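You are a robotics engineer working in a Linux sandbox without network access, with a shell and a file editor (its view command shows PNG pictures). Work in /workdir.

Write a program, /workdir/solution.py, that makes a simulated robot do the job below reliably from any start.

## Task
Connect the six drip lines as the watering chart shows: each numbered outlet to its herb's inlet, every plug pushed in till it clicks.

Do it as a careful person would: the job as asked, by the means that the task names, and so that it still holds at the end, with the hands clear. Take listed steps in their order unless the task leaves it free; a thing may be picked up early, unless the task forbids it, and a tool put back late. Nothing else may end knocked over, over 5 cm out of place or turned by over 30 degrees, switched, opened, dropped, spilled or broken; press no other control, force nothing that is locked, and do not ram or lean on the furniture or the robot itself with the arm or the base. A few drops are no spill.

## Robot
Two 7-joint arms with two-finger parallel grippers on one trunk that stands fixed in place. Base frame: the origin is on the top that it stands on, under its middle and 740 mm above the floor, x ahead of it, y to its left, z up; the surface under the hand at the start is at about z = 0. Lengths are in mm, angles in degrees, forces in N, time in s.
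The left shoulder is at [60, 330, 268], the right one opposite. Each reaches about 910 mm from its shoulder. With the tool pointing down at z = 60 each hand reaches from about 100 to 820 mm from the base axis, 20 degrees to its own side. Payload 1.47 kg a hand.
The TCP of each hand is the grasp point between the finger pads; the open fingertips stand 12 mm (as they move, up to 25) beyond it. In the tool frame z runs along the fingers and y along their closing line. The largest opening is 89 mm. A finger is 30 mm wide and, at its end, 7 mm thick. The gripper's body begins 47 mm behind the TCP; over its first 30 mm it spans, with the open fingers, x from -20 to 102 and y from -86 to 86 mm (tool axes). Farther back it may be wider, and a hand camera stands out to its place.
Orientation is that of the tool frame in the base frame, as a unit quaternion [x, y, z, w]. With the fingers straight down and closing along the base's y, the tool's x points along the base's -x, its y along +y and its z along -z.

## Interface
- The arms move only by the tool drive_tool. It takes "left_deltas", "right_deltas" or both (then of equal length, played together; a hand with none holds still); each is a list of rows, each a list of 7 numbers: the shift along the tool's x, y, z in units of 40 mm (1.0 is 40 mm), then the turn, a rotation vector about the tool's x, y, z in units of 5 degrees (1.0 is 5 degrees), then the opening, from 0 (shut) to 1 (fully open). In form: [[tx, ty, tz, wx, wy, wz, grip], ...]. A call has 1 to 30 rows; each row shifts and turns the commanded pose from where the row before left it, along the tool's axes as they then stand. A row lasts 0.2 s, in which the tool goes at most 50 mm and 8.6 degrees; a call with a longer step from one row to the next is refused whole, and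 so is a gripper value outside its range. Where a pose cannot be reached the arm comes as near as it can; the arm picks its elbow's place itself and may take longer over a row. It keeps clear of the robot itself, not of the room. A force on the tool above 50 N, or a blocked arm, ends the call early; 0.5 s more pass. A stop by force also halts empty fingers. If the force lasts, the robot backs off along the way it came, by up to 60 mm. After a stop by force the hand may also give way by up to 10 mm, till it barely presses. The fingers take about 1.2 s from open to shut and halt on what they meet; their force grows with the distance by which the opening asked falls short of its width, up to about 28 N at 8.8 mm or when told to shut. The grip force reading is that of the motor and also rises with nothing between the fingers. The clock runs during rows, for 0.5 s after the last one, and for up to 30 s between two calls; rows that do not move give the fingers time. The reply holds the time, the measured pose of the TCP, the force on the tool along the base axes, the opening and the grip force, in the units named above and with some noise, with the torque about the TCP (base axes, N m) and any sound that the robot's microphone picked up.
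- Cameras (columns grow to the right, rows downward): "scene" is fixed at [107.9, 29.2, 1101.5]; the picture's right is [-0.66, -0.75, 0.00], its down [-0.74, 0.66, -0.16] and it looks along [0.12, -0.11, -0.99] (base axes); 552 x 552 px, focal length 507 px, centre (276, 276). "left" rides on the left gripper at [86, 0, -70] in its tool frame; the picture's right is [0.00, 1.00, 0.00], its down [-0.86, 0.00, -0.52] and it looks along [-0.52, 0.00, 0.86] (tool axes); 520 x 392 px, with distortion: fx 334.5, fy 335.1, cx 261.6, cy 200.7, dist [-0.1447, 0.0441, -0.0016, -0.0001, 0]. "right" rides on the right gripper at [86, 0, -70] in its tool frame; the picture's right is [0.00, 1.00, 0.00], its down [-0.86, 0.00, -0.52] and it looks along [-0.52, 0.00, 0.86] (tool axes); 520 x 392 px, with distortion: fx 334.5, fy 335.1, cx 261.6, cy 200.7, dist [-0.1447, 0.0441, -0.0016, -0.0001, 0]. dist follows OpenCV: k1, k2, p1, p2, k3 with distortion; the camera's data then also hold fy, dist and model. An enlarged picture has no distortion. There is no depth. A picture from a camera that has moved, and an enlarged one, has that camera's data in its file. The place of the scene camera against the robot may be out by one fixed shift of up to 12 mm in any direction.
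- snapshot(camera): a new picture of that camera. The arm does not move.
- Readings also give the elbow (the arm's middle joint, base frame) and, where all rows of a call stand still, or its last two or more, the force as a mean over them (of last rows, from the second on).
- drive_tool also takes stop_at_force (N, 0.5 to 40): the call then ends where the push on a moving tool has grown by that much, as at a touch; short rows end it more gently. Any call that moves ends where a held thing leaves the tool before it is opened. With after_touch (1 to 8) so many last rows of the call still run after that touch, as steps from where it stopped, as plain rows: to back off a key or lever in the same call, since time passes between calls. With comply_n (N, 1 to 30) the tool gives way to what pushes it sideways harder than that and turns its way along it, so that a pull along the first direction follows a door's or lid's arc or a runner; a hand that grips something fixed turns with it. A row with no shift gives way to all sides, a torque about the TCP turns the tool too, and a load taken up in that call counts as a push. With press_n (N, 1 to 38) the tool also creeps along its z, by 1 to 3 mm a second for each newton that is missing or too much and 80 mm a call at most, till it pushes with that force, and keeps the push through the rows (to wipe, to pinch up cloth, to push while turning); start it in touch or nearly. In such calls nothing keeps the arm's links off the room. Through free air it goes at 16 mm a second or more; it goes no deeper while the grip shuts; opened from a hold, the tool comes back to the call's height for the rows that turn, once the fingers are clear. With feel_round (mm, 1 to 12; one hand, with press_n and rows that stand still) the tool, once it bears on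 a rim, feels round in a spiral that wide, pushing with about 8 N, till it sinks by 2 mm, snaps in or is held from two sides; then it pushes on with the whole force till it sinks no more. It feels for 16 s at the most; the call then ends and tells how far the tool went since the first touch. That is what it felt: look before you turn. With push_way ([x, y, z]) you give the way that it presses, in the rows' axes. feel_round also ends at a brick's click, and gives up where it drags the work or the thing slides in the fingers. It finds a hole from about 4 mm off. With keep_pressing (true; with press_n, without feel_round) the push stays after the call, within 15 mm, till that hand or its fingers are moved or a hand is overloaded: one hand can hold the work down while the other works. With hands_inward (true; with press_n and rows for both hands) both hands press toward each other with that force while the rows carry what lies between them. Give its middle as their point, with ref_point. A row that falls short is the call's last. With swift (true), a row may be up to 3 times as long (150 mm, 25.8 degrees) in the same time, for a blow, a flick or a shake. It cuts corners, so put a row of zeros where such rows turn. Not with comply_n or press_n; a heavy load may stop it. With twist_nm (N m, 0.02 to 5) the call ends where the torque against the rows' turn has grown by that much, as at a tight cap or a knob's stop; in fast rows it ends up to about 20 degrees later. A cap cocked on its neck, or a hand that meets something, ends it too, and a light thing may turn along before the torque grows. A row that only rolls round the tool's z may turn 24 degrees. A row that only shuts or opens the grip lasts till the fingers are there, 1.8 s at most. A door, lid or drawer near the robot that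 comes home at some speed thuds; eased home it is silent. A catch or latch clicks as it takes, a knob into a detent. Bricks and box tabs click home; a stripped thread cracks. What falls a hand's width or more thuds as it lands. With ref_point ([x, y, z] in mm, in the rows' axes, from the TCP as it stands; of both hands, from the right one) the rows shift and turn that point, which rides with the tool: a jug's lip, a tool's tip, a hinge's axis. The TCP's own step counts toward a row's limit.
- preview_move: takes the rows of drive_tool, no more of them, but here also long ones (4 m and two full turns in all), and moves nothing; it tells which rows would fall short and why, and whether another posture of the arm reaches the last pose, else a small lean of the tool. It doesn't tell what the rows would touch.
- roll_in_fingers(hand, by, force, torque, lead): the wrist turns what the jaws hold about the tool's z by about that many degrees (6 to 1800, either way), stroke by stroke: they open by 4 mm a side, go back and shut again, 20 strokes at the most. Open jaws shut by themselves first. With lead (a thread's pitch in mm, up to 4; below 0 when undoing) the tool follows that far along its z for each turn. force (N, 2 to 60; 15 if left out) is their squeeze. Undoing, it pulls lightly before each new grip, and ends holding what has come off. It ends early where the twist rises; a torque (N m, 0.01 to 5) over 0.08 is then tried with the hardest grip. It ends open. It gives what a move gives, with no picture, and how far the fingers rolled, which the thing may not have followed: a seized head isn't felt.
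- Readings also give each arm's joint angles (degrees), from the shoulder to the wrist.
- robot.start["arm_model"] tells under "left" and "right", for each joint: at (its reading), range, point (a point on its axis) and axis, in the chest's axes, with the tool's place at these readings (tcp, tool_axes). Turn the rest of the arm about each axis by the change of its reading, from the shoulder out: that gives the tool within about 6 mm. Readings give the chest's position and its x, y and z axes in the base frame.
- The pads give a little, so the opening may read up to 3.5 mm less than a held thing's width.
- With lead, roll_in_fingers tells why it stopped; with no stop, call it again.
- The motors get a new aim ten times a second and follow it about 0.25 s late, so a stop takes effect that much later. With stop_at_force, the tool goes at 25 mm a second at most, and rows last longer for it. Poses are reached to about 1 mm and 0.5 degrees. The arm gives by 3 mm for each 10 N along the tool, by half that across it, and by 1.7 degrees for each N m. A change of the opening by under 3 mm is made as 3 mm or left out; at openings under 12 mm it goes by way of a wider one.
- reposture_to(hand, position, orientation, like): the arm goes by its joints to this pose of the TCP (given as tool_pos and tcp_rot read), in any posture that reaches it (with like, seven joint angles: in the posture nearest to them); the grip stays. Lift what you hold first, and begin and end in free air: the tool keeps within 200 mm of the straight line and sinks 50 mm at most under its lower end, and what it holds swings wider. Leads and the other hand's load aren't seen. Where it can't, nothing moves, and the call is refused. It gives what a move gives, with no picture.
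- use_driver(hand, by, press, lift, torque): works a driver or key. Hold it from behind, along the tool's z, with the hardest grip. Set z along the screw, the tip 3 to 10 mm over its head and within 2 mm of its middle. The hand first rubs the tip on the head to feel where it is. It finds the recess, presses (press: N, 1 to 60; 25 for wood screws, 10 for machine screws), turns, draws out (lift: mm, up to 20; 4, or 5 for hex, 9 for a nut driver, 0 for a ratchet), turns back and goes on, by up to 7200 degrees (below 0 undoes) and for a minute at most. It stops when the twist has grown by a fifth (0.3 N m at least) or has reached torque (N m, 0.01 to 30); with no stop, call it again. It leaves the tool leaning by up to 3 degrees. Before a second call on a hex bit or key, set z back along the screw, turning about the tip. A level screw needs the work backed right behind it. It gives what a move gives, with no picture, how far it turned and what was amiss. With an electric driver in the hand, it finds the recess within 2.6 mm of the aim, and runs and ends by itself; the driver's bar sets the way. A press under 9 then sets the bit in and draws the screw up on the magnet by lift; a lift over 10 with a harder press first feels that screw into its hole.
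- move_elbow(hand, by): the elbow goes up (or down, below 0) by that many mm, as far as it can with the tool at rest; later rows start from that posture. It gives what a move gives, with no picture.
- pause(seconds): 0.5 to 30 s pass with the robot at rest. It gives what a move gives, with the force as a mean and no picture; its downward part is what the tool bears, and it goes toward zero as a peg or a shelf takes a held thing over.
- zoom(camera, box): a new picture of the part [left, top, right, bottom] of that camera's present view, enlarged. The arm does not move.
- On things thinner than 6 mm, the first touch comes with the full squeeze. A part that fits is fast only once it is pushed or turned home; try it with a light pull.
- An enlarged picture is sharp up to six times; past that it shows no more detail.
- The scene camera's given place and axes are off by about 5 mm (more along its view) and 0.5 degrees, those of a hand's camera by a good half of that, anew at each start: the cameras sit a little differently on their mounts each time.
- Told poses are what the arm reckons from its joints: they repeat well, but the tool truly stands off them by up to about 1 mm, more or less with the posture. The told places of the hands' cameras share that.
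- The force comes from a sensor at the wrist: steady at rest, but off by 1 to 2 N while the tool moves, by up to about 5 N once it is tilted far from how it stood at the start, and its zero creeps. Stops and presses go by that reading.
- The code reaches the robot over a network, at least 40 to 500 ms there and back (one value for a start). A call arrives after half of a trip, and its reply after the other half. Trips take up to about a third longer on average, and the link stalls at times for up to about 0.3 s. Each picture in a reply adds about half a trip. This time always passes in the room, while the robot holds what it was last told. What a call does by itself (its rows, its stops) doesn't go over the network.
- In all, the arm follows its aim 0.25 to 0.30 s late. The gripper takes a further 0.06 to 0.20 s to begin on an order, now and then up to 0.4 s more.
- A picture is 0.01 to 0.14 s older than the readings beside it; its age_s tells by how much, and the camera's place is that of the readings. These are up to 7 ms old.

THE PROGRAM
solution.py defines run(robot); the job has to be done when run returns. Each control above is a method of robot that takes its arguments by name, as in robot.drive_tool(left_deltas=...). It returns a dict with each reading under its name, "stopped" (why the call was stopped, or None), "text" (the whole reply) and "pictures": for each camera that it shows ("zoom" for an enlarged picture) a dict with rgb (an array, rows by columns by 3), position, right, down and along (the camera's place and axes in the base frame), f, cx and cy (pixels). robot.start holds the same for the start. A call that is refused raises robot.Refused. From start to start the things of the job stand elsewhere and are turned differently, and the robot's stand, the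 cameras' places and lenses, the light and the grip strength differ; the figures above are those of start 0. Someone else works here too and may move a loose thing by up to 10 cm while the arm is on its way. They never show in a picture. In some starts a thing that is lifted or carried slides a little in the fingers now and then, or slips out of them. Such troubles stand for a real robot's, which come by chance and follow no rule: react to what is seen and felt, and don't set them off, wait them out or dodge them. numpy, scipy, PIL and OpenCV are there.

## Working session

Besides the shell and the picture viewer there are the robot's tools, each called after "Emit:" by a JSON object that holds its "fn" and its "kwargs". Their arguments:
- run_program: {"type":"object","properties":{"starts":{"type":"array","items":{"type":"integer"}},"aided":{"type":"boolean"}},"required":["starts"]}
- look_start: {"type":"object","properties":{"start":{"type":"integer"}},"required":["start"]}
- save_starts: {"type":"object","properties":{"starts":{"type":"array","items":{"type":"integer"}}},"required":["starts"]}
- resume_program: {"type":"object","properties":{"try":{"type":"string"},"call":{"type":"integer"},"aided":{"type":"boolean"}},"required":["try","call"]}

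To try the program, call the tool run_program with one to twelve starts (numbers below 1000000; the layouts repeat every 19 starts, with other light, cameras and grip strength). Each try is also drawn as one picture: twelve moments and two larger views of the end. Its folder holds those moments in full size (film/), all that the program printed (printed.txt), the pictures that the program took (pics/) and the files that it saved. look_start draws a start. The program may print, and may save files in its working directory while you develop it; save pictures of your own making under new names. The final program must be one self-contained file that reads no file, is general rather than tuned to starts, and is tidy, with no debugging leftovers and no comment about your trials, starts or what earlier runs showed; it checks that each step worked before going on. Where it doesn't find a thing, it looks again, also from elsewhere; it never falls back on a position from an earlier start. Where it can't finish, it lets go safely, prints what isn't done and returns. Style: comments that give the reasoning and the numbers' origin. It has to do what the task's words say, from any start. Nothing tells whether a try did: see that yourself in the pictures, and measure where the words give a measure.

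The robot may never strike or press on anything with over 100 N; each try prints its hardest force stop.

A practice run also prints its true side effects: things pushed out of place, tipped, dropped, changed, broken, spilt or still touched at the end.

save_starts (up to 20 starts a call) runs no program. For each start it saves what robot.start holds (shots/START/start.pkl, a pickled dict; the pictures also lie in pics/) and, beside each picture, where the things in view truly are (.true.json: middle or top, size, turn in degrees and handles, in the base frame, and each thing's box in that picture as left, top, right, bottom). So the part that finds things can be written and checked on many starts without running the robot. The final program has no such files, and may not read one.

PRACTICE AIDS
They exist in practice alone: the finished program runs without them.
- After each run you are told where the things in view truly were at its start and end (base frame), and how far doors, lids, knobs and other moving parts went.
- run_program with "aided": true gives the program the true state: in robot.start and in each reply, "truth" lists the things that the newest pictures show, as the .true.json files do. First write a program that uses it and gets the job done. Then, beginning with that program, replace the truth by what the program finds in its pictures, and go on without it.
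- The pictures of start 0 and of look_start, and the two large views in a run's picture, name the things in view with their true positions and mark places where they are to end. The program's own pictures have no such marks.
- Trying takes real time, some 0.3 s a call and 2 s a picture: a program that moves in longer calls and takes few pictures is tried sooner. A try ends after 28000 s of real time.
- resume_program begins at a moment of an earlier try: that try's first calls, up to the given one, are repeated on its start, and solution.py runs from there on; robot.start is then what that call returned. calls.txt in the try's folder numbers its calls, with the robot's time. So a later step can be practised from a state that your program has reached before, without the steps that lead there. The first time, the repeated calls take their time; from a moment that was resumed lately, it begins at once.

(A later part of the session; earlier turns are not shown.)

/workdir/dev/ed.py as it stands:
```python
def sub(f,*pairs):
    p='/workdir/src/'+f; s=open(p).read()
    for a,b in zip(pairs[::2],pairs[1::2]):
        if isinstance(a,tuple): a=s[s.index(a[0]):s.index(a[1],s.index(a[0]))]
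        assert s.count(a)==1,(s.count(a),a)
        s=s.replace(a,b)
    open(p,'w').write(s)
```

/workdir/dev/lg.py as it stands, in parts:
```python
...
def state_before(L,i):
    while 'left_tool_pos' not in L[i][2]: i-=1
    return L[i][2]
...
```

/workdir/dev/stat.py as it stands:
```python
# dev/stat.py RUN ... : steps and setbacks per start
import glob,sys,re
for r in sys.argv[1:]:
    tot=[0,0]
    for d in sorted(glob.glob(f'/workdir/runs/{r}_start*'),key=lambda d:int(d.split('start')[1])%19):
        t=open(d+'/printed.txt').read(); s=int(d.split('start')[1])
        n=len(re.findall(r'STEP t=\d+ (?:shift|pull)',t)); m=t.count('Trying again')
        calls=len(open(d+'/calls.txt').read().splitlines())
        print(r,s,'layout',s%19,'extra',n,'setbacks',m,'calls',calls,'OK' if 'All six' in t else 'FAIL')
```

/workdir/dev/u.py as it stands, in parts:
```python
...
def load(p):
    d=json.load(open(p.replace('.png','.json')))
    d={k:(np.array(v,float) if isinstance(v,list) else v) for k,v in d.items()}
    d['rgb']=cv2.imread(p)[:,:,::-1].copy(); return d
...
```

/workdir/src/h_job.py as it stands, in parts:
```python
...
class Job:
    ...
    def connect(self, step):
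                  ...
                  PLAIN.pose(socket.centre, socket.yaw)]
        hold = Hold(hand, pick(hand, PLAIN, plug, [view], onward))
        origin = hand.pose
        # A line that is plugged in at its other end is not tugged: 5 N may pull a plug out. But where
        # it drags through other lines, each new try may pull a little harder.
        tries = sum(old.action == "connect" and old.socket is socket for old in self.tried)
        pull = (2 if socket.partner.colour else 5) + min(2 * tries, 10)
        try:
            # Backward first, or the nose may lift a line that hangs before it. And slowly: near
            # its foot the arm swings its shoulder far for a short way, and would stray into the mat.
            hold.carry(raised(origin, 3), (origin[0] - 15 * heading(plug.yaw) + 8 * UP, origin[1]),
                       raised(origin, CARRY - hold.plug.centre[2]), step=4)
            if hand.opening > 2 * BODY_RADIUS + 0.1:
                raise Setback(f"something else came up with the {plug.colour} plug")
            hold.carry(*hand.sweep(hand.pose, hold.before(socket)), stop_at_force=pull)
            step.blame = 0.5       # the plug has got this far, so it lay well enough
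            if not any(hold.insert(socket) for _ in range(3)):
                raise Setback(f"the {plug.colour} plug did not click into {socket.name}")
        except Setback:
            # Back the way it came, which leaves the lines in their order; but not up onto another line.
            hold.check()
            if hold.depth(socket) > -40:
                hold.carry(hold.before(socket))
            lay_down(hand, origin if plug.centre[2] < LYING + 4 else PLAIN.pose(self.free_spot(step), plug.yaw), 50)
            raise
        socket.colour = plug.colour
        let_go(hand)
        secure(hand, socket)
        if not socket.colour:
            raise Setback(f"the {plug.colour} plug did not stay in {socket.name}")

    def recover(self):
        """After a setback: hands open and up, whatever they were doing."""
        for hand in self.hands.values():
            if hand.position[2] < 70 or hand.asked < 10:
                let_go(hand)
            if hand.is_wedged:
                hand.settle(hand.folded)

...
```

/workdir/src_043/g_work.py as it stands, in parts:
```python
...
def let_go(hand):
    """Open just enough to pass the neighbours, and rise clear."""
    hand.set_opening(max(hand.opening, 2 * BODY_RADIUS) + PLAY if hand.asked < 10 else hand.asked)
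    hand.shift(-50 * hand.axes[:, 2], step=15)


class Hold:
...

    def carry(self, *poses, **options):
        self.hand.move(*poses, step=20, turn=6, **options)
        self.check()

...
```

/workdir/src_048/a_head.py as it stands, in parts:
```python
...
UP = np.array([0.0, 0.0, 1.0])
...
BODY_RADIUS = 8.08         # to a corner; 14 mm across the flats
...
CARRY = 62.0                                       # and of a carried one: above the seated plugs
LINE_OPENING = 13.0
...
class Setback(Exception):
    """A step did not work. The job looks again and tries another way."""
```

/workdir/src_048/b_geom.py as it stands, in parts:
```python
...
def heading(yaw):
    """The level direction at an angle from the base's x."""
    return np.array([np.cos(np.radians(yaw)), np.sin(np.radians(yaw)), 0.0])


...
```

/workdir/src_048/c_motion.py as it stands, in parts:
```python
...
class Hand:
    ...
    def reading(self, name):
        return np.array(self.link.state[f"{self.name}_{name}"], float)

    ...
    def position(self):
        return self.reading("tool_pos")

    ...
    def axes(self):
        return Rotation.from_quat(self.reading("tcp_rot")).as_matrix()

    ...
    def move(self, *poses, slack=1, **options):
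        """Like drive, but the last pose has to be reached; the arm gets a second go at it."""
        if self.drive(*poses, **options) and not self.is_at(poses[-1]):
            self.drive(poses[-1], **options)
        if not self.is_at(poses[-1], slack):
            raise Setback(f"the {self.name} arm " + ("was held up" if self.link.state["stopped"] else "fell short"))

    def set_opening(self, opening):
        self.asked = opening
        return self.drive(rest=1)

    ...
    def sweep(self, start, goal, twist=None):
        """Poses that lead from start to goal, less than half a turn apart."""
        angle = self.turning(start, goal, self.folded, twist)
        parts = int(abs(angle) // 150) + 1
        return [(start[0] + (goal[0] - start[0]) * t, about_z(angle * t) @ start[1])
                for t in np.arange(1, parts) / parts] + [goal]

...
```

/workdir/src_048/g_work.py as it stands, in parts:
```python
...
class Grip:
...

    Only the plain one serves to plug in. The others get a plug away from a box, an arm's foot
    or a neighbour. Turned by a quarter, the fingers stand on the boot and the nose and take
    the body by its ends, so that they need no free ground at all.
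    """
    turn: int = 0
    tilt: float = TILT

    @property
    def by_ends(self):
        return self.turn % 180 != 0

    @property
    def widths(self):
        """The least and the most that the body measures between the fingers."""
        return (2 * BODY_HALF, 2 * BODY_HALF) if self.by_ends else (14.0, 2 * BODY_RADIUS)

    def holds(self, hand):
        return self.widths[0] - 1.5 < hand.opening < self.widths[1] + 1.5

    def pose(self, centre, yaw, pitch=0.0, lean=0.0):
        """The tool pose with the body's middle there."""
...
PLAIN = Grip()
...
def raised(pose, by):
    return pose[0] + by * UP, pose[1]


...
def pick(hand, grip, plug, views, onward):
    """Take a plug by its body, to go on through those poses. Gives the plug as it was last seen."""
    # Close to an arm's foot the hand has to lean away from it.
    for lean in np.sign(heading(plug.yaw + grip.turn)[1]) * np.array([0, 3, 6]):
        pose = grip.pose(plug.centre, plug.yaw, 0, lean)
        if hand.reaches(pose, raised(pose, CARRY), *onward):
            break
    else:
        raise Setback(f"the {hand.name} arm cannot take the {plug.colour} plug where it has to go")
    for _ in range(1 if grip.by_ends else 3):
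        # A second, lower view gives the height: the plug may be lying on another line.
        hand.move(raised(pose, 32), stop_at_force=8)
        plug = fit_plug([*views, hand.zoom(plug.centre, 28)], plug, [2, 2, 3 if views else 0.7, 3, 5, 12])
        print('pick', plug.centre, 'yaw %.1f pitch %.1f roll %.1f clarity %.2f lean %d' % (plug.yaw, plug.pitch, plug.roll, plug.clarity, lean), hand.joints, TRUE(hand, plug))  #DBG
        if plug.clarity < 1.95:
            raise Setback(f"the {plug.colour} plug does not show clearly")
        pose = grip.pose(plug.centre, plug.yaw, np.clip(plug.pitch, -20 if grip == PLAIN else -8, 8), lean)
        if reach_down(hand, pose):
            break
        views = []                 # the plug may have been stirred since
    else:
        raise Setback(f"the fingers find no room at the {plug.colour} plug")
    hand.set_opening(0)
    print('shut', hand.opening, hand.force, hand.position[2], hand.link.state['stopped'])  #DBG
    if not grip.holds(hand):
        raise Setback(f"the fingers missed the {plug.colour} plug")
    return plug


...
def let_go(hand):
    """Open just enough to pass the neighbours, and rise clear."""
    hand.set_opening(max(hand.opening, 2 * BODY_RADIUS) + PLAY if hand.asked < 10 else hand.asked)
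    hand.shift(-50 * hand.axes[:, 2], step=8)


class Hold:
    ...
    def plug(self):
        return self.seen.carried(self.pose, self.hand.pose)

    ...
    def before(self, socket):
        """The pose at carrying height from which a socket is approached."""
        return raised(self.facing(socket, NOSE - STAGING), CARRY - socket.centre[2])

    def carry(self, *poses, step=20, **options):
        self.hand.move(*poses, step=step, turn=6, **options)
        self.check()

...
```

View /workdir/pics/a.png

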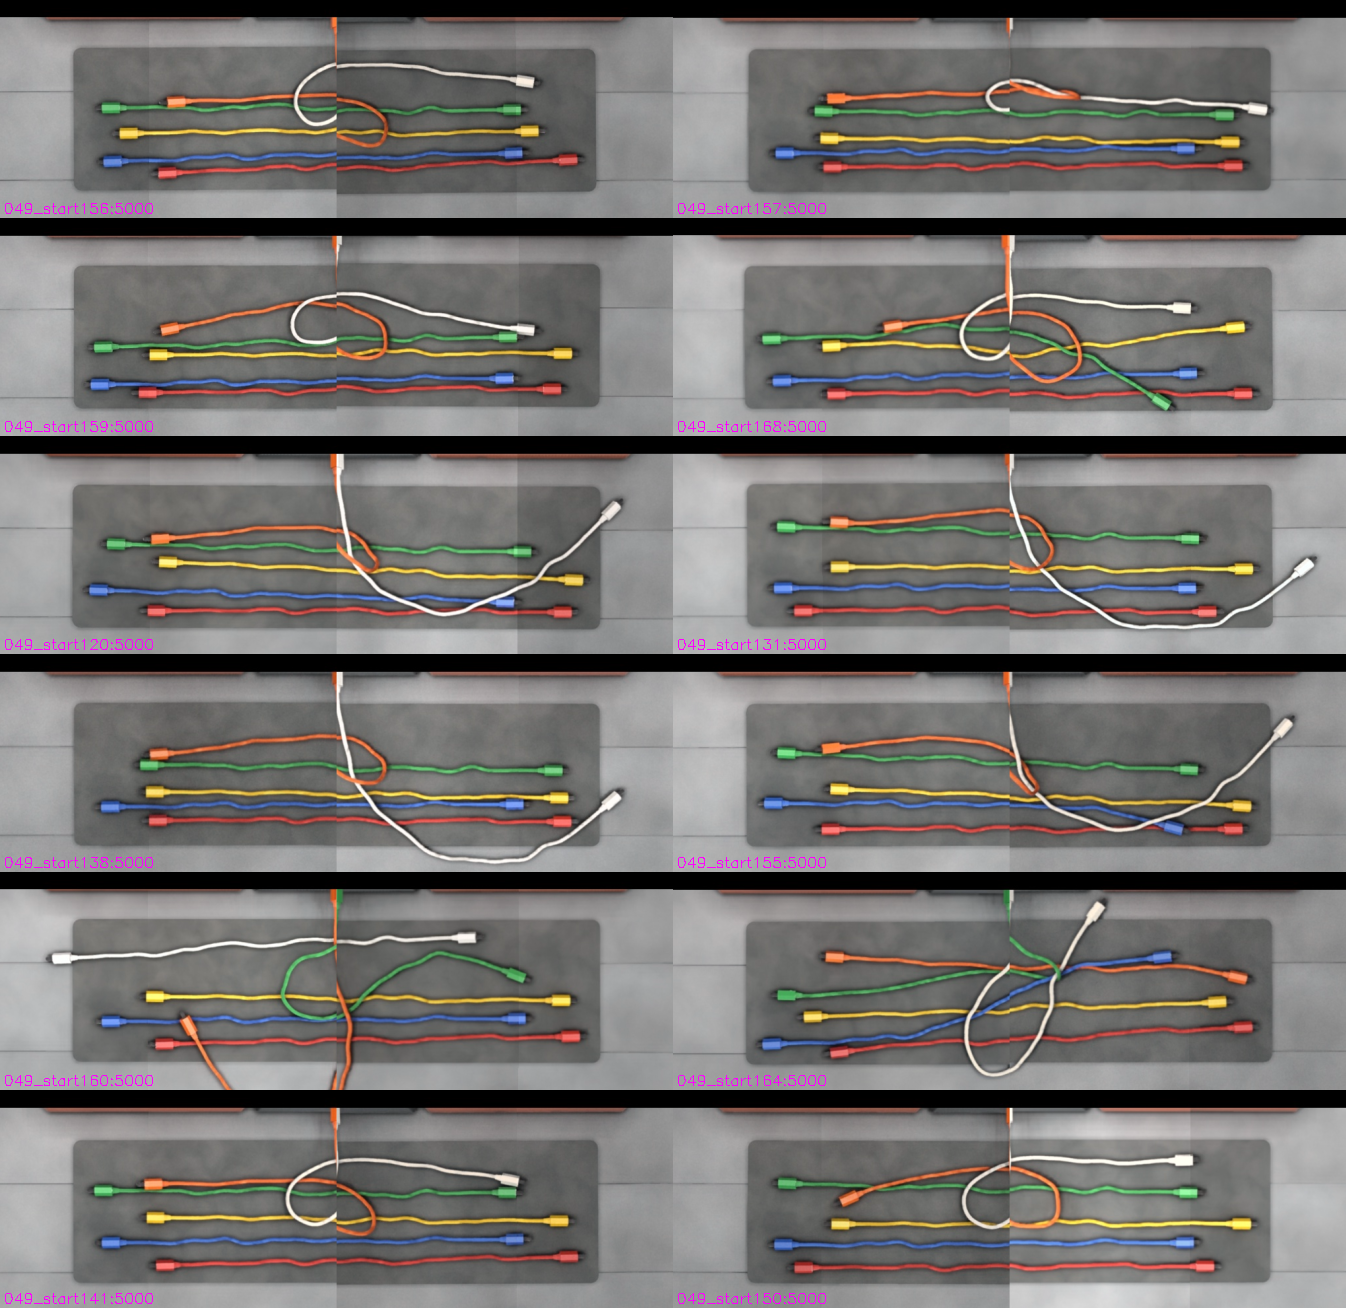

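```bash
cd /workdir && cat > dev/slips.py <<'E'
exec(open('/workdir/dev/lg.py').read())
import re
for d in sorted(glob.glob('/workdir/runs/0[2-9]*_start*')):
    t=open(d+'/printed.txt').read()
    if 'slipped' not in t or not os.path.exists(d+'/log.pkl'): continue
    L=pickle.load(open(d+'/log.pkl','rb'))
    for m in re.finditer(r'\[(\d+)\] Trying again: the (\w+) plug has slipped',t):
        i=int(m[1])
        while L[i][0]!='drive_tool': i-=1
        n=[k for k in L[i][1] if 'deltas' in k][0][:-7]
        while state_before(L,i-1)[n+'_opening']<12.4: i-=1
        a,b=state_before(L,i-1),L[i][2]
        print(d[14:],i,m[2],'z %.0f->%.0f'%(a[n+'_tool_pos'][2],b[n+'_tool_pos'][2]),'x %.0f'%b[n+'_tool_pos'][0],'op',a[n+'_opening'],b[n+'_opening'],'grip',a[n+'_grip_force'],'F',a[n+'_ft_force'],len(L[i][1][n+'_deltas']),str(b['stopped'])[11:85])
E
python3 dev/slips.py; grep -h "^\[[0-9]*\] shut" runs/04[349]_start*/printed.txt | awk '{print int($3*2)/2}' | sort -n | uniq -c | tr '\n' ';'; awk -F'[][]' '$2>=129 && $2<=140' runs/049_start160/printed.txt | grep -v loose | cut -c1-180
```

```text
026_start18 587 yellow z 63->63 x 386 op 12.8 0.0 grip 24.6 F [-3.5, 1.3, -1.7] 6 row 6 (left hand): the held thing left the tool; the commanded pose is now
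030_start103 345 blue z 65->67 x 411 op 12.8 9.2 grip 19.6 F [-8.1, -0.4, 1.5] 2 
032_start118 43 white z 29->80 x 363 op 15.9 0.0 grip 28.0 F [-0.8, 0.5, 6.2] 5 row 5 (left hand): the held thing left the tool; the commanded pose is now
032_start120 880 yellow z 29->62 x 264 op 16.0 0.0 grip 28.3 F [0.5, -3.1, 8.9] 5 row 4 (left hand): the held thing left the tool; the commanded pose is now
039_start138 466 yellow z 29->61 x 236 op 16.0 0.0 grip 25.0 F [-2.4, 1.9, 8.0] 5 row 4 (left hand): the held thing left the tool; the commanded pose is now
039_start138 564 yellow z 28->62 x 238 op 16.0 0.0 grip 25.1 F [0.1, -0.2, 6.1] 5 row 4 (left hand): the held thing left the tool; the commanded pose is now
043_start152 493 red z 30->66 x 248 op 15.6 0.0 grip 27.9 F [-3.0, 2.5, 11.7] 5 row 5 (left hand): the held thing left the tool; the commanded pose is now
044_start154 822 orange z 29->37 x 260 op 16.1 0.0 grip 28.1 F [0.1, -1.4, 12.4] 5 row 4 (left hand): the force on the tool passed its limit at 59 N (the rea
049_start160 140 white z 29->38 x 341 op 16.1 0.0 grip 27.8 F [-0.8, 1.1, 7.5] 18 row 4 (left hand): the force on the tool passed its limit at 83 N (the rea
      3 0;     32 13.5;     31 14;      8 14.5;      9 15;     70 15.5;    264 16;      1 25;      9 25.5;     30 26;      2 26.5;      8 27;[129]    burden orange on red 1
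[129]    burden orange on blue 1
[129] STEP t=251 connect white [333. 358.   9.] ('outlet 4 from the left', 'left', False) 0 7.0
[132] close [332.9 356.4   8.5] yaw 95.1 pitch -0.9 roll 0.2 clarity 3.71 
[135] pick [332.6 356.7   7.6] yaw 94.9 pitch -0.4 roll -0.3 clarity 3.40 lean 0 [ 40.1 -23.1 -45.2 165.2 -38.5  38.4 -55.8] 
[137]    down [ 0.8 -0.2  1.1] [0.1 0.  0.9] True
[139] shut 16.1 [-0.8  1.1  7.5] 29.0 None
[140] Trying again: the white plug has slipped out of the fingers.
```

```bash
cd /workdir && python3 - <<'E'
exec(open('/workdir/dev/ed.py').read())
sub('g_work.py','''    def carry(self, *poses, step=20, **options):
        self.hand.move(*poses, step=step, turn=6, **options)''','''    def carry(self, *poses, **options):
        self.hand.move(*poses, step=20, turn=6, **options)''',
'''hand.axes[:, 2], step=8)''','''hand.axes[:, 2], step=15)''',
'''    hand.set_opening(0)
    print('shut\'''','''    # Only a little under its width: fingers that shut on top of a plug that slips out would strike it hard.
    hand.set_opening(grip.widths[0] - 2.5)
    print('shut\'''',
'''PLAY if hand.asked < 10 else hand.asked)''','''PLAY if hand.is_closed else hand.asked)''')
sub('c_motion.py','''    @property
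    def force(self):''','''    @property
    def is_closed(self):
        return self.asked < max(self.opening - 1, LINE_OPENING)

    @property
    def force(self):''')
sub('h_job.py','''hand.position[2] < 70 or hand.asked < 10:''','''hand.position[2] < 70 or hand.is_closed:''',
('''            # Backward first, or the nose may lift''','''            step.blame = 0.5'''),
'''            # Backward first, or the nose may lift a line that hangs before it.
            hold.carry(raised(origin, 3), (origin[0] - 15 * heading(plug.yaw) + 8 * UP, origin[1]),
                       raised(origin, CARRY - hold.plug.centre[2]))
            print('aloft', hand.opening, hand.reading('grip_force'))  #DBG
            hand.set_opening(0)
            print('squeezed', hand.opening, hand.reading('grip_force'))  #DBG
            if not PLAIN.holds(hand) or hand.opening > 2 * BODY_RADIUS + 0.1:
                raise Setback(f"the {plug.colour} plug did not come up cleanly")
            start, goal = hand.pose, hold.before(socket)
            # A first end is carried back along its own line. Low down, that would push the other end
            # about the table; twice as high, the line rolls up into a loop and the other end stays.
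            arc = 0 if socket.partner.colour else CARRY
            aloft = start[0] + 0.15 * (goal[0] - start[0]) + arc * UP, start[1]
            hold.carry(aloft, *hand.sweep(aloft, raised(goal, arc)), goal, stop_at_force=pull)
''')
E
grep -n "asked" src/*.py | cut -c1-150; grep -n -A8 "^def between" src/b_geom.py; sh dev/build.sh
```

```text
src/c_motion.py:39:        self.asked = self.opening
src/c_motion.py:72:        return self.asked < max(self.opening - 1, LINE_OPENING)
src/c_motion.py:88:        grip = float(np.clip(self.asked / FULL_OPENING, 0, 1))
src/c_motion.py:126:        self.asked = opening
src/g_work.py:112:        opening = hand.asked
src/g_work.py:115:        hand.asked = opening
src/g_work.py:162:    hand.set_opening(max(hand.opening, 2 * BODY_RADIUS) + PLAY if hand.is_closed else hand.asked)
src/h_job.py:33:        hand.asked = opening
src/h_job.py:108:                        hand.asked = 2 * BODY_RADIUS + PLAY
43:def between(start, end, step, turn):
44-    """Poses along the straight way from start (left out) to end."""
45-    (p, a), (q, b) = start, end
46-    w = turn_between(a, b)
47-    n = int(np.ceil(max(np.linalg.norm(q - p) / step, np.linalg.norm(w) / turn, 1)))
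48-    return [(p + (q - p) * t, a @ Rotation.from_rotvec(w * t, degrees=True).as_matrix())
49-            for t in np.arange(1, n + 1) / n]
50-
51-
undefined set() set()
unused set()
long [] lines 1740
```

Emit:
{"fn": "run_program", "kwargs": {"starts": [168,141,151,152,153,154,157,164,160,131,138,159], "aided": true}}

```text
start 168: the program ran to its end; ended at 1138 s after 635 calls; force stops 1, the hardest at 50 N; side effects: none; picture: runs/050_start168/film.png
truly, at the start (base frame, mm): red drip line middle [203.0, -107.0, 5.0]; red plug middle [201.0, 200.0, 9.0], turned -105.0 degrees; red plug middle [204.0, -414.0, 9.0], turned -52.0 degrees; blue drip line middle [228.0, -25.0, 5.0]; blue plug middle [221.0, 283.0, 9.0], turned -137.0 degrees; blue plug middle [235.0, -332.0, 9.0], turned -60.0 degrees; yellow drip line middle [279.0, -98.0, 5.0]; yellow plug middle [274.0, 208.0, 9.0], turned -42.0 degrees; yellow plug middle [308.0, -402.0, 9.0], turned -85.0 degrees; green drip line middle [279.0, -6.0, 7.0]; green plug middle [285.0, 298.0, 9.0], turned -29.0 degrees; green plug middle [192.0, -290.0, 9.0], turned -122.0 degrees; orange drip line middle [326.0, -99.0, 5.0]; orange plug middle [319.0, 208.0, 9.0], turned -60.0 degrees; orange plug middle [332.0, -406.0, 9.0], turned -102.0 degrees; white drip line middle [350.0, -22.0, 5.0]
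truly, at the end (base frame, mm): red drip line middle [285.0, 96.0, 18.0]; red plug middle [428.0, 230.0, 42.0], turned 89.0 degrees; red plug middle [428.0, 30.0, 42.0], turned 76.0 degrees; blue drip line middle [284.0, -220.0, 17.0]; blue plug middle [428.0, -150.0, 42.0], turned 104.0 degrees; blue plug middle [428.0, -350.0, 42.0], turned 90.0 degrees; yellow drip line middle [303.0, -48.0, 19.0]; yellow plug middle [428.0, 130.0, 42.0], turned -89.0 degrees; yellow plug middle [428.0, -114.0, 42.0], turned -164.0 degrees; green drip line middle [331.0, -59.0, 20.0]; green plug middle [428.0, -6.0, 42.0], turned -50.0 degrees; green plug middle [428.0, -250.0, 42.0], turned -91.0 degrees; orange drip line middle [341.0, 101.0, 25.0]; orange plug middle [428.0, 329.0, 42.0], turned 91.0 degrees; orange plug middle [428.0, -42.0, 42.0], turned 95.0 degrees; white drip line middle [335.0, -229.0, 26.0]

start 141: the program ran to its end; ended at 1132 s after 651 calls; force stops 0; side effects: none; picture: runs/050_start141/film.png
truly, at the start (base frame, mm): red drip line middle [213.0, -107.0, 5.0]; red plug middle [206.0, 200.0, 9.0], turned -104.0 degrees; red plug middle [219.0, -414.0, 9.0], turned -44.0 degrees; blue drip line middle [243.0, -25.0, 5.0]; blue plug middle [240.0, 282.0, 9.0], turned -136.0 degrees; blue plug middle [246.0, -333.0, 9.0], turned -100.0 degrees; yellow drip line middle [276.0, -93.0, 5.0]; yellow plug middle [278.0, 215.0, 9.0], turned -44.0 degrees; yellow plug middle [273.0, -400.0, 9.0], turned -112.0 degrees; green drip line middle [318.0, -14.0, 5.0]; green plug middle [319.0, 293.0, 9.0], turned -77.0 degrees; green plug middle [317.0, -321.0, 9.0], turned -78.0 degrees; orange drip line middle [332.0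, -85.0, 5.0]; orange plug middle [334.0, 222.0, 9.0], turned -41.0 degrees; orange plug middle [330.0, -392.0, 9.0], turned -110.0 degrees; white drip line middle [370.0, -25.0, 5.0]
truly, at the end (base frame, mm): red drip line middle [312.0, 53.0, 35.0]; red plug middle [428.0, 229.0, 42.0], turned 91.0 degrees; red plug middle [428.0, 30.0, 42.0], turned 65.0 degrees; blue drip line middle [327.0, -163.0, 36.0]; blue plug middle [428.0, -150.0, 42.0], turned 101.0 degrees; blue plug middle [427.0, -349.0, 42.0], turned 88.0 degrees; yellow drip line middle [307.0, -52.0, 21.0]; yellow plug middle [428.0, 130.0, 42.0], turned -90.0 degrees; yellow plug middle [428.0, -114.0, 42.0], turned -131.0 degrees; green drip line middle [323.0, -101.0, 37.0]; green plug middle [428.0, -6.0, 42.0], turned 89.0 degrees; green plug middle [428.0, -250.0, 42.0], turned 88.0 degrees; orange drip line middle [332.0, 99.0, 28.0]; orange plug middle [428.0, 329.0, 42.0], turned 92.0 degrees; orange plug middle [428.0, -42.0, 42.0], turned 116.0 degrees; white drip line middle [347.0, -223.0, 21.0]

start 151: the program ran to its end; ended at 1100 s after 589 calls; force stops 0; side effects: none; picture: runs/050_start151/film.png
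truly, at the start (base frame, mm): red drip line middle [205.0, -195.0, 5.0]; red plug middle [205.0, 112.0, 9.0], turned -113.0 degrees; red plug middle [205.0, -502.0, 9.0], turned -46.0 degrees; blue drip line middle [246.0, -117.0, 5.0]; blue plug middle [252.0, 190.0, 9.0], turned -124.0 degrees; blue plug middle [240.0, -424.0, 9.0], turned -95.0 degrees; yellow drip line middle [266.0, -208.0, 5.0]; yellow plug middle [262.0, 98.0, 9.0], turned -43.0 degrees; yellow plug middle [276.0, -515.0, 9.0], turned -104.0 degrees; green drip line middle [311.0, -122.0, 5.0]; green plug middle [326.0, 184.0, 9.0], turned -73.0 degrees; green plug middle [295.0, -429.0, 9.0], turned -66.0 degrees; orange drip line middle [346.0, -206.0, 5.0]; orange plug middle [340.0, 101.0, 9.0], turned -22.0 degrees; orange plug middle [355.0, -513.0, 9.0], turned -94.0 degrees; white drip line middle [373.0, -127.0, 5.0]
truly, at the end (base frame, mm): red drip line middle [280.0, 9.0, 21.0]; red plug middle [428.0, 130.0, 42.0], turned 89.0 degrees; red plug middle [428.0, -70.0, 42.0], turned 58.0 degrees; blue drip line middle [290.0, -311.0, 18.0]; blue plug middle [428.0, -250.0, 42.0], turned 115.0 degrees; blue plug middle [428.0, -450.0, 42.0], turned 90.0 degrees; yellow drip line middle [293.0, -137.0, 20.0]; yellow plug middle [428.0, 30.0, 42.0], turned -89.0 degrees; yellow plug middle [428.0, -214.0, 42.0], turned -114.0 degrees; green drip line middle [326.0, -159.0, 20.0]; green plug middle [428.0, -105.0, 42.0], turned -71.0 degrees; green plug middle [428.0, -350.0, 42.0], turned -90.0 degrees; orange drip line middle [318.0, 11.0, 29.0]; orange plug middle [428.0, 230.0, 42.0], turned 90.0 degrees; orange plug middle [428.0, -142.0, 42.0], turned 111.0 degrees;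 white drip line middle [338.0, -324.0, 29.0]

start 152: the program ran to its end; ended at 1086 s after 600 calls; force stops 0; side effects: none; picture: runs/050_start152/film.png
truly, at the start (base frame, mm): red drip line middle [236.0, -199.0, 5.0]; red plug middle [254.0, 107.0, 9.0], turned -3.0 degrees; red plug middle [223.0, -506.0, 9.0], turned -117.0 degrees; blue drip line middle [207.0, -108.0, 5.0]; blue plug middle [212.0, 199.0, 9.0], turned -57.0 degrees; blue plug middle [213.0, -414.0, 9.0], turned -117.0 degrees; yellow drip line middle [277.0, -196.0, 7.0]; yellow plug middle [271.0, 110.0, 9.0], turned 2.0 degrees; yellow plug middle [278.0, -503.0, 9.0], turned -177.0 degrees; green drip line middle [282.0, -135.0, 8.0]; green plug middle [288.0, 172.0, 9.0], turned -1.0 degrees; green plug middle [236.0, -437.0, 9.0], turned 169.0 degrees; orange drip line middle [335.0, -197.0, 5.0]; orange plug middle [328.0, 110.0, 9.0], turned -69.0 degrees; orange plug middle [342.0, -504.0, 9.0], turned -93.0 degrees; white drip line middle [348.0, -113.0, 5.0]
truly, at the end (base frame, mm): red drip line middle [283.0, 2.0, 18.0]; red plug middle [428.0, 130.0, 42.0], turned 90.0 degrees; red plug middle [428.0, -70.0, 42.0], turned 58.0 degrees; blue drip line middle [278.0, -328.0, 18.0]; blue plug middle [428.0, -250.0, 42.0], turned 118.0 degrees; blue plug middle [428.0, -450.0, 42.0], turned 93.0 degrees; yellow drip line middle [290.0, -126.0, 19.0]; yellow plug middle [428.0, 30.0, 42.0], turned -90.0 degrees; yellow plug middle [428.0, -214.0, 42.0], turned -89.0 degrees; green drip line middle [310.0, -174.0, 18.0]; green plug middle [428.0, -106.0, 42.0], turned -90.0 degrees; green plug middle [428.0, -350.0, 42.0], turned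 -117.0 degrees; orange drip line middle [325.0, -4.0, 25.0]; orange plug middle [428.0, 229.0, 41.0], turned 92.0 degrees; orange plug middle [428.0, -142.0, 42.0], turned 66.0 degrees; white drip line middle [334.0, -316.0, 28.0]

start 153: the program ran to its end; ended at 1118 s after 668 calls; force stops 0; side effects: none; picture: runs/050_start153/film.png
truly, at the start (base frame, mm): red drip line middle [224.0, -111.0, 5.0]; red plug middle [213.0, 195.0, 9.0], turned -105.0 degrees; red plug middle [236.0, -418.0, 9.0], turned -56.0 degrees; blue drip line middle [224.0, -26.0, 6.0]; blue plug middle [237.0, 281.0, 9.0], turned -126.0 degrees; blue plug middle [217.0, -332.0, 9.0], turned -143.0 degrees; yellow drip line middle [267.0, -101.0, 5.0]; yellow plug middle [265.0, 206.0, 9.0], turned -41.0 degrees; yellow plug middle [270.0, -408.0, 9.0], turned -125.0 degrees; green drip line middle [303.0, -13.0, 5.0]; green plug middle [307.0, 293.0, 9.0], turned -55.0 degrees; green plug middle [255.0, -313.0, 9.0], turned -112.0 degrees; orange drip line middle [324.0, -109.0, 5.0]; orange plug middle [328.0, 198.0, 9.0], turned -42.0 degrees; orange plug middle [317.0, -416.0, 9.0], turned -97.0 degrees; white drip line middle [370.0, -26.0, 5.0]
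truly, at the end (base frame, mm): red drip line middle [283.0, 100.0, 20.0]; red plug middle [428.0, 230.0, 42.0], turned 90.0 degrees; red plug middle [428.0, 30.0, 42.0], turned 65.0 degrees; blue drip line middle [275.0, -244.0, 18.0]; blue plug middle [428.0, -150.0, 42.0], turned -176.0 degrees; blue plug middle [428.0, -350.0, 42.0], turned 103.0 degrees; yellow drip line middle [295.0, -40.0, 21.0]; yellow plug middle [428.0, 130.0, 42.0], turned -90.0 degrees; yellow plug middle [428.0, -114.0, 42.0], turned -127.0 degrees; green drip line middle [324.0, -56.0, 21.0]; green plug middle [428.0, -6.0, 42.0], turned -75.0 degrees; green plug middle [428.0, -250.0, 42.0], turned -90.0 degrees; orange drip line middle [342.0, 85.0, 28.0]; orange plug middle [428.0, 329.0, 42.0], turned 93.0 degrees; orange plug middle [428.0, -42.0, 42.0], turned 83.0 degrees; white drip line middle [339.0, -214.0, 29.0]

start 154: the program ran to its end; ended at 1264 s after 632 calls; force stops 0; side effects: none; picture: runs/050_start154/film.png
truly, at the start (base frame, mm): red drip line middle [205.0, -13.0, 5.0]; red plug middle [207.0, 294.0, 9.0], turned -98.0 degrees; red plug middle [203.0, -320.0, 9.0], turned -46.0 degrees; blue drip line middle [221.0, 69.0, 5.0]; blue plug middle [221.0, 376.0, 9.0], turned -133.0 degrees; blue plug middle [221.0, -238.0, 9.0], turned -97.0 degrees; yellow drip line middle [264.0, 0.0, 5.0]; yellow plug middle [265.0, 307.0, 9.0], turned -41.0 degrees; yellow plug middle [264.0, -307.0, 9.0], turned -113.0 degrees; green drip line middle [299.0, 55.0, 5.0]; green plug middle [297.0, 362.0, 9.0], turned -73.0 degrees; green plug middle [301.0, -252.0, 9.0], turned 89.0 degrees; orange drip line middle [346.0, -7.0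, 6.0]; orange plug middle [334.0, 299.0, 9.0], turned -22.0 degrees; orange plug middle [369.0, -313.0, 9.0], turned -143.0 degrees; white drip line middle [344.0, 91.0, 6.0]
truly, at the end (base frame, mm): red drip line middle [280.0, 203.0, 19.0]; red plug middle [428.0, 330.0, 41.0], turned 88.0 degrees; red plug middle [428.0, 130.0, 42.0], turned 34.0 degrees; blue drip line middle [284.0, -122.0, 21.0]; blue plug middle [428.0, -50.0, 43.0], turned 124.0 degrees; blue plug middle [428.0, -250.0, 42.0], turned 90.0 degrees; yellow drip line middle [285.0, 79.0, 19.0]; yellow plug middle [428.0, 230.0, 42.0], turned -89.0 degrees; yellow plug middle [428.0, -14.0, 42.0], turned -141.0 degrees; green drip line middle [307.0, 24.0, 21.0]; green plug middle [428.0, 94.0, 42.0], turned -62.0 degrees; green plug middle [428.0, -150.0, 42.0], turned -90.0 degrees; orange drip line middle [321.0, 203.0, 27.0]; orange plug middle [428.0, 430.0, 42.0], turned 91.0 degrees; orange plug middle [428.0, 58.0, 42.0], turned 87.0 degrees; white drip line middle [335.0, -113.0, 26.0]

start 157: the program ran to its end; ended at 1050 s after 576 calls; force stops 0; side effects: none; picture: runs/050_start157/film.png
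truly, at the start (base frame, mm): red drip line middle [217.0, -195.0, 5.0]; red plug middle [217.0, 112.0, 9.0], turned -110.0 degrees; blue drip line middle [240.0, -123.0, 5.0]; blue plug middle [238.0, 184.0, 9.0], turned -125.0 degrees; blue plug middle [243.0, -430.0, 9.0], turned -108.0 degrees; yellow drip line middle [256.0, -190.0, 5.0]; yellow plug middle [260.0, 117.0, 9.0], turned -38.0 degrees; yellow plug middle [252.0, -497.0, 9.0], turned -112.0 degrees; green drip line middle [298.0, -182.0, 5.0]; green plug middle [301.0, 125.0, 9.0], turned -81.0 degrees; green plug middle [294.0, -489.0, 9.0], turned -74.0 degrees; orange drip line middle [338.0, -194.0, 5.0]; orange plug middle [341.0, 113.0, 9.0], turned 63.0 degrees; orange plug middle [343.0, -501.0, 9.0], turned 94.0 degrees; white drip line middle [363.0, -126.0, 5.0]; white plug middle [362.0, 181.0, 9.0], turned -79.0 degrees
truly, at the end (base frame, mm): red drip line middle [283.0, -319.0, 18.0]; red plug middle [428.0, -250.0, 42.0], turned 113.0 degrees; red plug middle [428.0, -450.0, 42.0], turned 95.0 degrees; blue drip line middle [286.0, -204.0, 20.0]; blue plug middle [428.0, -106.0, 42.0], turned 103.0 degrees; blue plug middle [428.0, -350.0, 42.0], turned 90.0 degrees; yellow drip line middle [284.0, -13.0, 18.0]; yellow plug middle [428.0, 130.0, 42.0], turned -88.0 degrees; yellow plug middle [428.0, -70.0, 42.0], turned -164.0 degrees; green drip line middle [320.0, -135.0, 19.0]; green plug middle [428.0, 30.0, 42.0], turned -90.0 degrees; green plug middle [428.0, -215.0, 42.0], turned -125.0 degrees; orange drip line middle [327.0, 3.0, 32.0]; orange plug middle [428.0, 230.0, 42.0], turned 90.0 degrees; orange plug middle [428.0, -142.0, 42.0], turned 80.0 degrees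; white drip line middle [336.0, -326.0, 26.0]

start 164: the program ran to its end; ended at 1054 s after 591 calls; force stops 0; side effects: none; picture: runs/050_start164/film.png
truly, at the start (base frame, mm): red drip line middle [217.0, -108.0, 5.0]; red plug middle [197.0, 198.0, 9.0], turned -105.0 degrees; red plug middle [232.0, -415.0, 9.0], turned -32.0 degrees; blue drip line middle [239.0, -3.0, 7.0]; blue plug middle [210.0, 300.0, 9.0], turned -123.0 degrees; blue plug middle [347.0, -280.0, 9.0], turned -50.0 degrees; yellow drip line middle [261.0, -69.0, 5.0]; yellow plug middle [251.0, 238.0, 9.0], turned -43.0 degrees; yellow plug middle [271.0, -376.0, 9.0], turned -103.0 degrees; green drip line middle [299.0, -23.0, 5.0]; green plug middle [295.0, 284.0, 9.0], turned -72.0 degrees; green plug middle [295.0, -330.0, 9.0], turned -74.0 degrees; orange drip line middle [323.0, -102.0, 5.0]; orange plug middle [342.0, 205.0, 9.0], turned -50.0 degrees; orange plug middle [304.0, -408.0, 9.0], turned -93.0 degrees; white drip line middle [367.0, -25.0, 5.0]
truly, at the end (base frame, mm): red drip line middle [280.0, -260.0, 19.0]; red plug middle [428.0, -150.0, 42.0], turned -96.0 degrees; red plug middle [428.0, -350.0, 42.0], turned 91.0 degrees; blue drip line middle [309.0, -60.0, 27.0]; blue plug middle [428.0, -6.0, 42.0], turned -110.0 degrees; blue plug middle [428.0, -250.0, 42.0], turned -91.0 degrees; yellow drip line middle [289.0, 81.0, 21.0]; yellow plug middle [428.0, 230.0, 42.0], turned -89.0 degrees; yellow plug middle [428.0, 30.0, 42.0], turned -126.0 degrees; green drip line middle [323.0, 99.0, 19.0]; green plug middle [427.0, 329.0, 42.0], turned -84.0 degrees; green plug middle [428.0, -42.0, 42.0], turned 63.0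 degrees; orange drip line middle [338.0, -64.0, 22.0]; orange plug middle [428.0, 130.0, 42.0], turned -90.0 degrees; orange plug middle [428.0, -114.0, 42.0], turned -114.0 degrees; white drip line middle [336.0, -223.0, 26.0]

start 160: the program ran to its end; ended at 1703 s after 945 calls; force stops 0; side effects: none; picture: runs/050_start160/film.png
truly, at the start (base frame, mm): red drip line middle [213.0, -107.0, 5.0]; red plug middle [206.0, 200.0, 9.0], turned -104.0 degrees; red plug middle [219.0, -414.0, 9.0], turned -44.0 degrees; blue drip line middle [243.0, -25.0, 5.0]; blue plug middle [240.0, 282.0, 9.0], turned -136.0 degrees; blue plug middle [246.0, -333.0, 9.0], turned -100.0 degrees; yellow drip line middle [276.0, -93.0, 5.0]; yellow plug middle [278.0, 215.0, 9.0], turned -44.0 degrees; yellow plug middle [273.0, -400.0, 9.0], turned -112.0 degrees; green drip line middle [318.0, -14.0, 5.0]; green plug middle [319.0, 293.0, 9.0], turned -77.0 degrees; green plug middle [317.0, -321.0, 9.0], turned -78.0 degrees; orange drip line middle [332.0, -85.0, 5.0]; orange plug middle [334.0, 222.0, 9.0], turned -41.0 degrees; orange plug middle [330.0, -392.0, 9.0], turned -110.0 degrees; white drip line middle [370.0, -25.0, 5.0]
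truly, at the end (base frame, mm): red drip line middle [306.0, 73.0, 26.0]; red plug middle [428.0, 230.0, 42.0], turned 90.0 degrees; red plug middle [428.0, 30.0, 42.0], turned 61.0 degrees; blue drip line middle [306.0, -187.0, 21.0]; blue plug middle [428.0, -150.0, 42.0], turned 100.0 degrees; blue plug middle [428.0, -350.0, 42.0], turned 90.0 degrees; yellow drip line middle [336.0, 90.0, 25.0]; yellow plug middle [428.0, 329.0, 42.0], turned -88.0 degrees; yellow plug middle [428.0, -42.0, 42.0], turned -46.0 degrees; green drip line middle [330.0, -51.0, 21.0]; green plug middle [428.0, -6.0, 42.0], turned 35.0 degrees; green plug middle [428.0, -250.0, 42.0], turned -91.0 degrees; orange drip line middle [341.0, -216.0, 21.0]; orange plug middle [428.0, -78.0, 42.0], turned 105.0 degrees; orange plug middle [428.0, -450.0, 43.0], turned 86.0 degrees; white drip line middle [325.0, 50.0, 34.0]

start 131: the program ran to its end; ended at 1131 s after 578 calls; force stops 0; side effects: none; picture: runs/050_start131/film.png
truly, at the start (base frame, mm): red drip line middle [203.0, -53.0, 5.0]; red plug middle [203.0, 254.0, 9.0], turned -105.0 degrees; red plug middle [204.0, -360.0, 9.0], turned -45.0 degrees; blue drip line middle [239.0, -23.0, 5.0]; blue plug middle [238.0, 284.0, 9.0], turned -136.0 degrees; blue plug middle [239.0, -330.0, 9.0], turned -100.0 degrees; yellow drip line middle [268.0, -108.0, 5.0]; yellow plug middle [269.0, 199.0, 9.0], turned -44.0 degrees; yellow plug middle [268.0, -415.0, 9.0], turned -112.0 degrees; green drip line middle [323.0, -28.0, 5.0]; green plug middle [330.0, 279.0, 9.0], turned -74.0 degrees; green plug middle [315.0, -335.0, 9.0], turned -75.0 degrees; orange drip line middle [351.0, -111.0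, 5.0]; orange plug middle [340.0, 196.0, 9.0], turned -40.0 degrees; orange plug middle [364.0, -418.0, 9.0], turned -157.0 degrees; white drip line middle [370.0, -25.0, 5.0]
truly, at the end (base frame, mm): red drip line middle [284.0, -221.0, 19.0]; red plug middle [428.0, -150.0, 42.0], turned 118.0 degrees; red plug middle [428.0, -350.0, 42.0], turned 91.0 degrees; blue drip line middle [284.0, 105.0, 20.0]; blue plug middle [428.0, 230.0, 42.0], turned 89.0 degrees; blue plug middle [428.0, 30.0, 42.0], turned 56.0 degrees; yellow drip line middle [303.0, -52.0, 23.0]; yellow plug middle [428.0, 130.0, 42.0], turned -89.0 degrees; yellow plug middle [428.0, -114.0, 42.0], turned -110.0 degrees; green drip line middle [330.0, -64.0, 20.0]; green plug middle [428.0, -5.0, 42.0], turned -24.0 degrees; green plug middle [428.0, -250.0, 42.0], turned -89.0 degrees; orange drip line middle [325.0, 105.0, 31.0]; orange plug middle [428.0, 330.0, 42.0], turned 90.0 degrees; orange plug middle [428.0, -42.0, 42.0], turned 100.0 degrees; white drip line middle [338.0, -226.0, 28.0]

start 138: the program ran to its end; ended at 1221 s after 629 calls; force stops 0; side effects: none; picture: runs/050_start138/film.png
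truly, at the start (base frame, mm): red drip line middle [217.0, -195.0, 5.0]; red plug middle [217.0, 112.0, 9.0], turned -110.0 degrees; red plug middle [217.0, -502.0, 9.0], turned -45.0 degrees; blue drip line middle [240.0, -123.0, 5.0]; blue plug middle [238.0, 184.0, 9.0], turned -125.0 degrees; blue plug middle [243.0, -430.0, 9.0], turned -108.0 degrees; yellow drip line middle [256.0, -190.0, 5.0]; yellow plug middle [260.0, 117.0, 9.0], turned -38.0 degrees; yellow plug middle [252.0, -497.0, 9.0], turned -112.0 degrees; green drip line middle [298.0, -182.0, 5.0]; green plug middle [301.0, 125.0, 9.0], turned -81.0 degrees; green plug middle [294.0, -489.0, 9.0], turned -74.0 degrees; orange drip line middle [338.0, -194.0, 5.0]; orange plug middle [341.0, 113.0, 9.0], turned 63.0 degrees; orange plug middle [343.0, -501.0, 9.0], turned 94.0 degrees; white drip line middle [363.0, -126.0, 5.0]
truly, at the end (base frame, mm): red drip line middle [289.0, -313.0, 20.0]; red plug middle [428.0, -250.0, 42.0], turned 106.0 degrees; red plug middle [428.0, -450.0, 42.0], turned 91.0 degrees; blue drip line middle [285.0, -205.0, 20.0]; blue plug middle [428.0, -106.0, 42.0], turned 103.0 degrees; blue plug middle [428.0, -350.0, 42.0], turned 90.0 degrees; yellow drip line middle [283.0, 0.0, 18.0]; yellow plug middle [428.0, 130.0, 42.0], turned -90.0 degrees; yellow plug middle [428.0, -70.0, 42.0], turned -170.0 degrees; green drip line middle [307.0, -140.0, 18.0]; green plug middle [428.0, 30.0, 42.0], turned -91.0 degrees; green plug middle [428.0, -214.0, 42.0], turned -122.0 degrees; orange drip line middle [333.0, 8.0, 27.0]; orange plug middle [428.0, 230.0, 42.0], turned 90.0 degrees; orange plug middle [428.0, -142.0, 42.0], turned 120.0 degrees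; white drip line middle [343.0, -322.0, 24.0]

start 159: the program ran to its end; ended at 1082 s after 652 calls; force stops 0; side effects: none; picture: runs/050_start159/film.png
truly, at the start (base frame, mm): red drip line middle [205.0, 20.0, 5.0]; red plug middle [203.0, 327.0, 9.0], turned -98.0 degrees; red plug middle [206.0, -287.0, 9.0], turned -46.0 degrees; blue drip line middle [219.0, 92.0, 5.0]; blue plug middle [215.0, 399.0, 9.0], turned -133.0 degrees; blue plug middle [222.0, -215.0, 9.0], turned -97.0 degrees; yellow drip line middle [260.0, 4.0, 5.0]; yellow plug middle [260.0, 311.0, 9.0], turned -41.0 degrees; yellow plug middle [260.0, -303.0, 9.0], turned -110.0 degrees; green drip line middle [278.0, 87.0, 5.0]; green plug middle [272.0, 394.0, 9.0], turned -75.0 degrees; green plug middle [285.0, -220.0, 9.0], turned -77.0 degrees; orange drip line middle [336.0, -6.0, 8.0]; orange plug middle [329.0, 299.0, 10.0], turned 5.0 degrees; orange plug middle [350.0, -312.0, 9.0], turned -168.0 degrees; white drip line middle [339.0, 53.0, 5.0]
truly, at the end (base frame, mm): red drip line middle [276.0, 221.0, 20.0]; red plug middle [428.0, 330.0, 42.0], turned 88.0 degrees; blue drip line middle [280.0, -137.0, 17.0]; blue plug middle [428.0, -50.0, 42.0], turned 101.0 degrees; blue plug middle [428.0, -250.0, 42.0], turned 90.0 degrees; yellow drip line middle [288.0, 74.0, 19.0]; yellow plug middle [428.0, -14.0, 42.0], turned -133.0 degrees; green drip line middle [315.0, 41.0, 20.0]; green plug middle [428.0, -150.0, 42.0], turned -91.0 degrees; orange drip line middle [319.0, 208.0, 29.0]; orange plug middle [428.0, 429.0, 42.0], turned -89.0 degrees; white drip line middle [345.0, -115.0, 28.0]; white plug middle [428.0,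 -350.0, 41.0], turned -91.0 degrees
```

```bash
cd /workdir; python3 dev/stat.py 050; cat runs/050_start*/printed.txt | grep -o "Trying again.*" | sed -E 's/(red|blue|green|yellow|white|orange|left|right)/X/' | sort | uniq -c
```

```text
050 152 layout 0 extra 4 setbacks 1 calls 600 OK
050 153 layout 1 extra 3 setbacks 0 calls 668 OK
050 154 layout 2 extra 5 setbacks 0 calls 632 OK
050 157 layout 5 extra 2 setbacks 0 calls 576 OK
050 138 layout 5 extra 2 setbacks 2 calls 629 OK
050 159 layout 7 extra 3 setbacks 0 calls 652 OK
050 160 layout 8 extra 5 setbacks 5 calls 945 OK
050 141 layout 8 extra 2 setbacks 1 calls 651 OK
050 164 layout 12 extra 1 setbacks 0 calls 591 OK
050 168 layout 16 extra 3 setbacks 0 calls 635 OK
050 131 layout 17 extra 2 setbacks 0 calls 578 OK
050 151 layout 18 extra 3 setbacks 0 calls 589 OK
      1 Trying again: the X arm cannot take the white plug where it has to go.
      2 Trying again: the X plug sits badly in the fingers.
      5 Trying again: the fingers find no room at the X plug.
      1 Trying again: the fingers missed the X plug.
```

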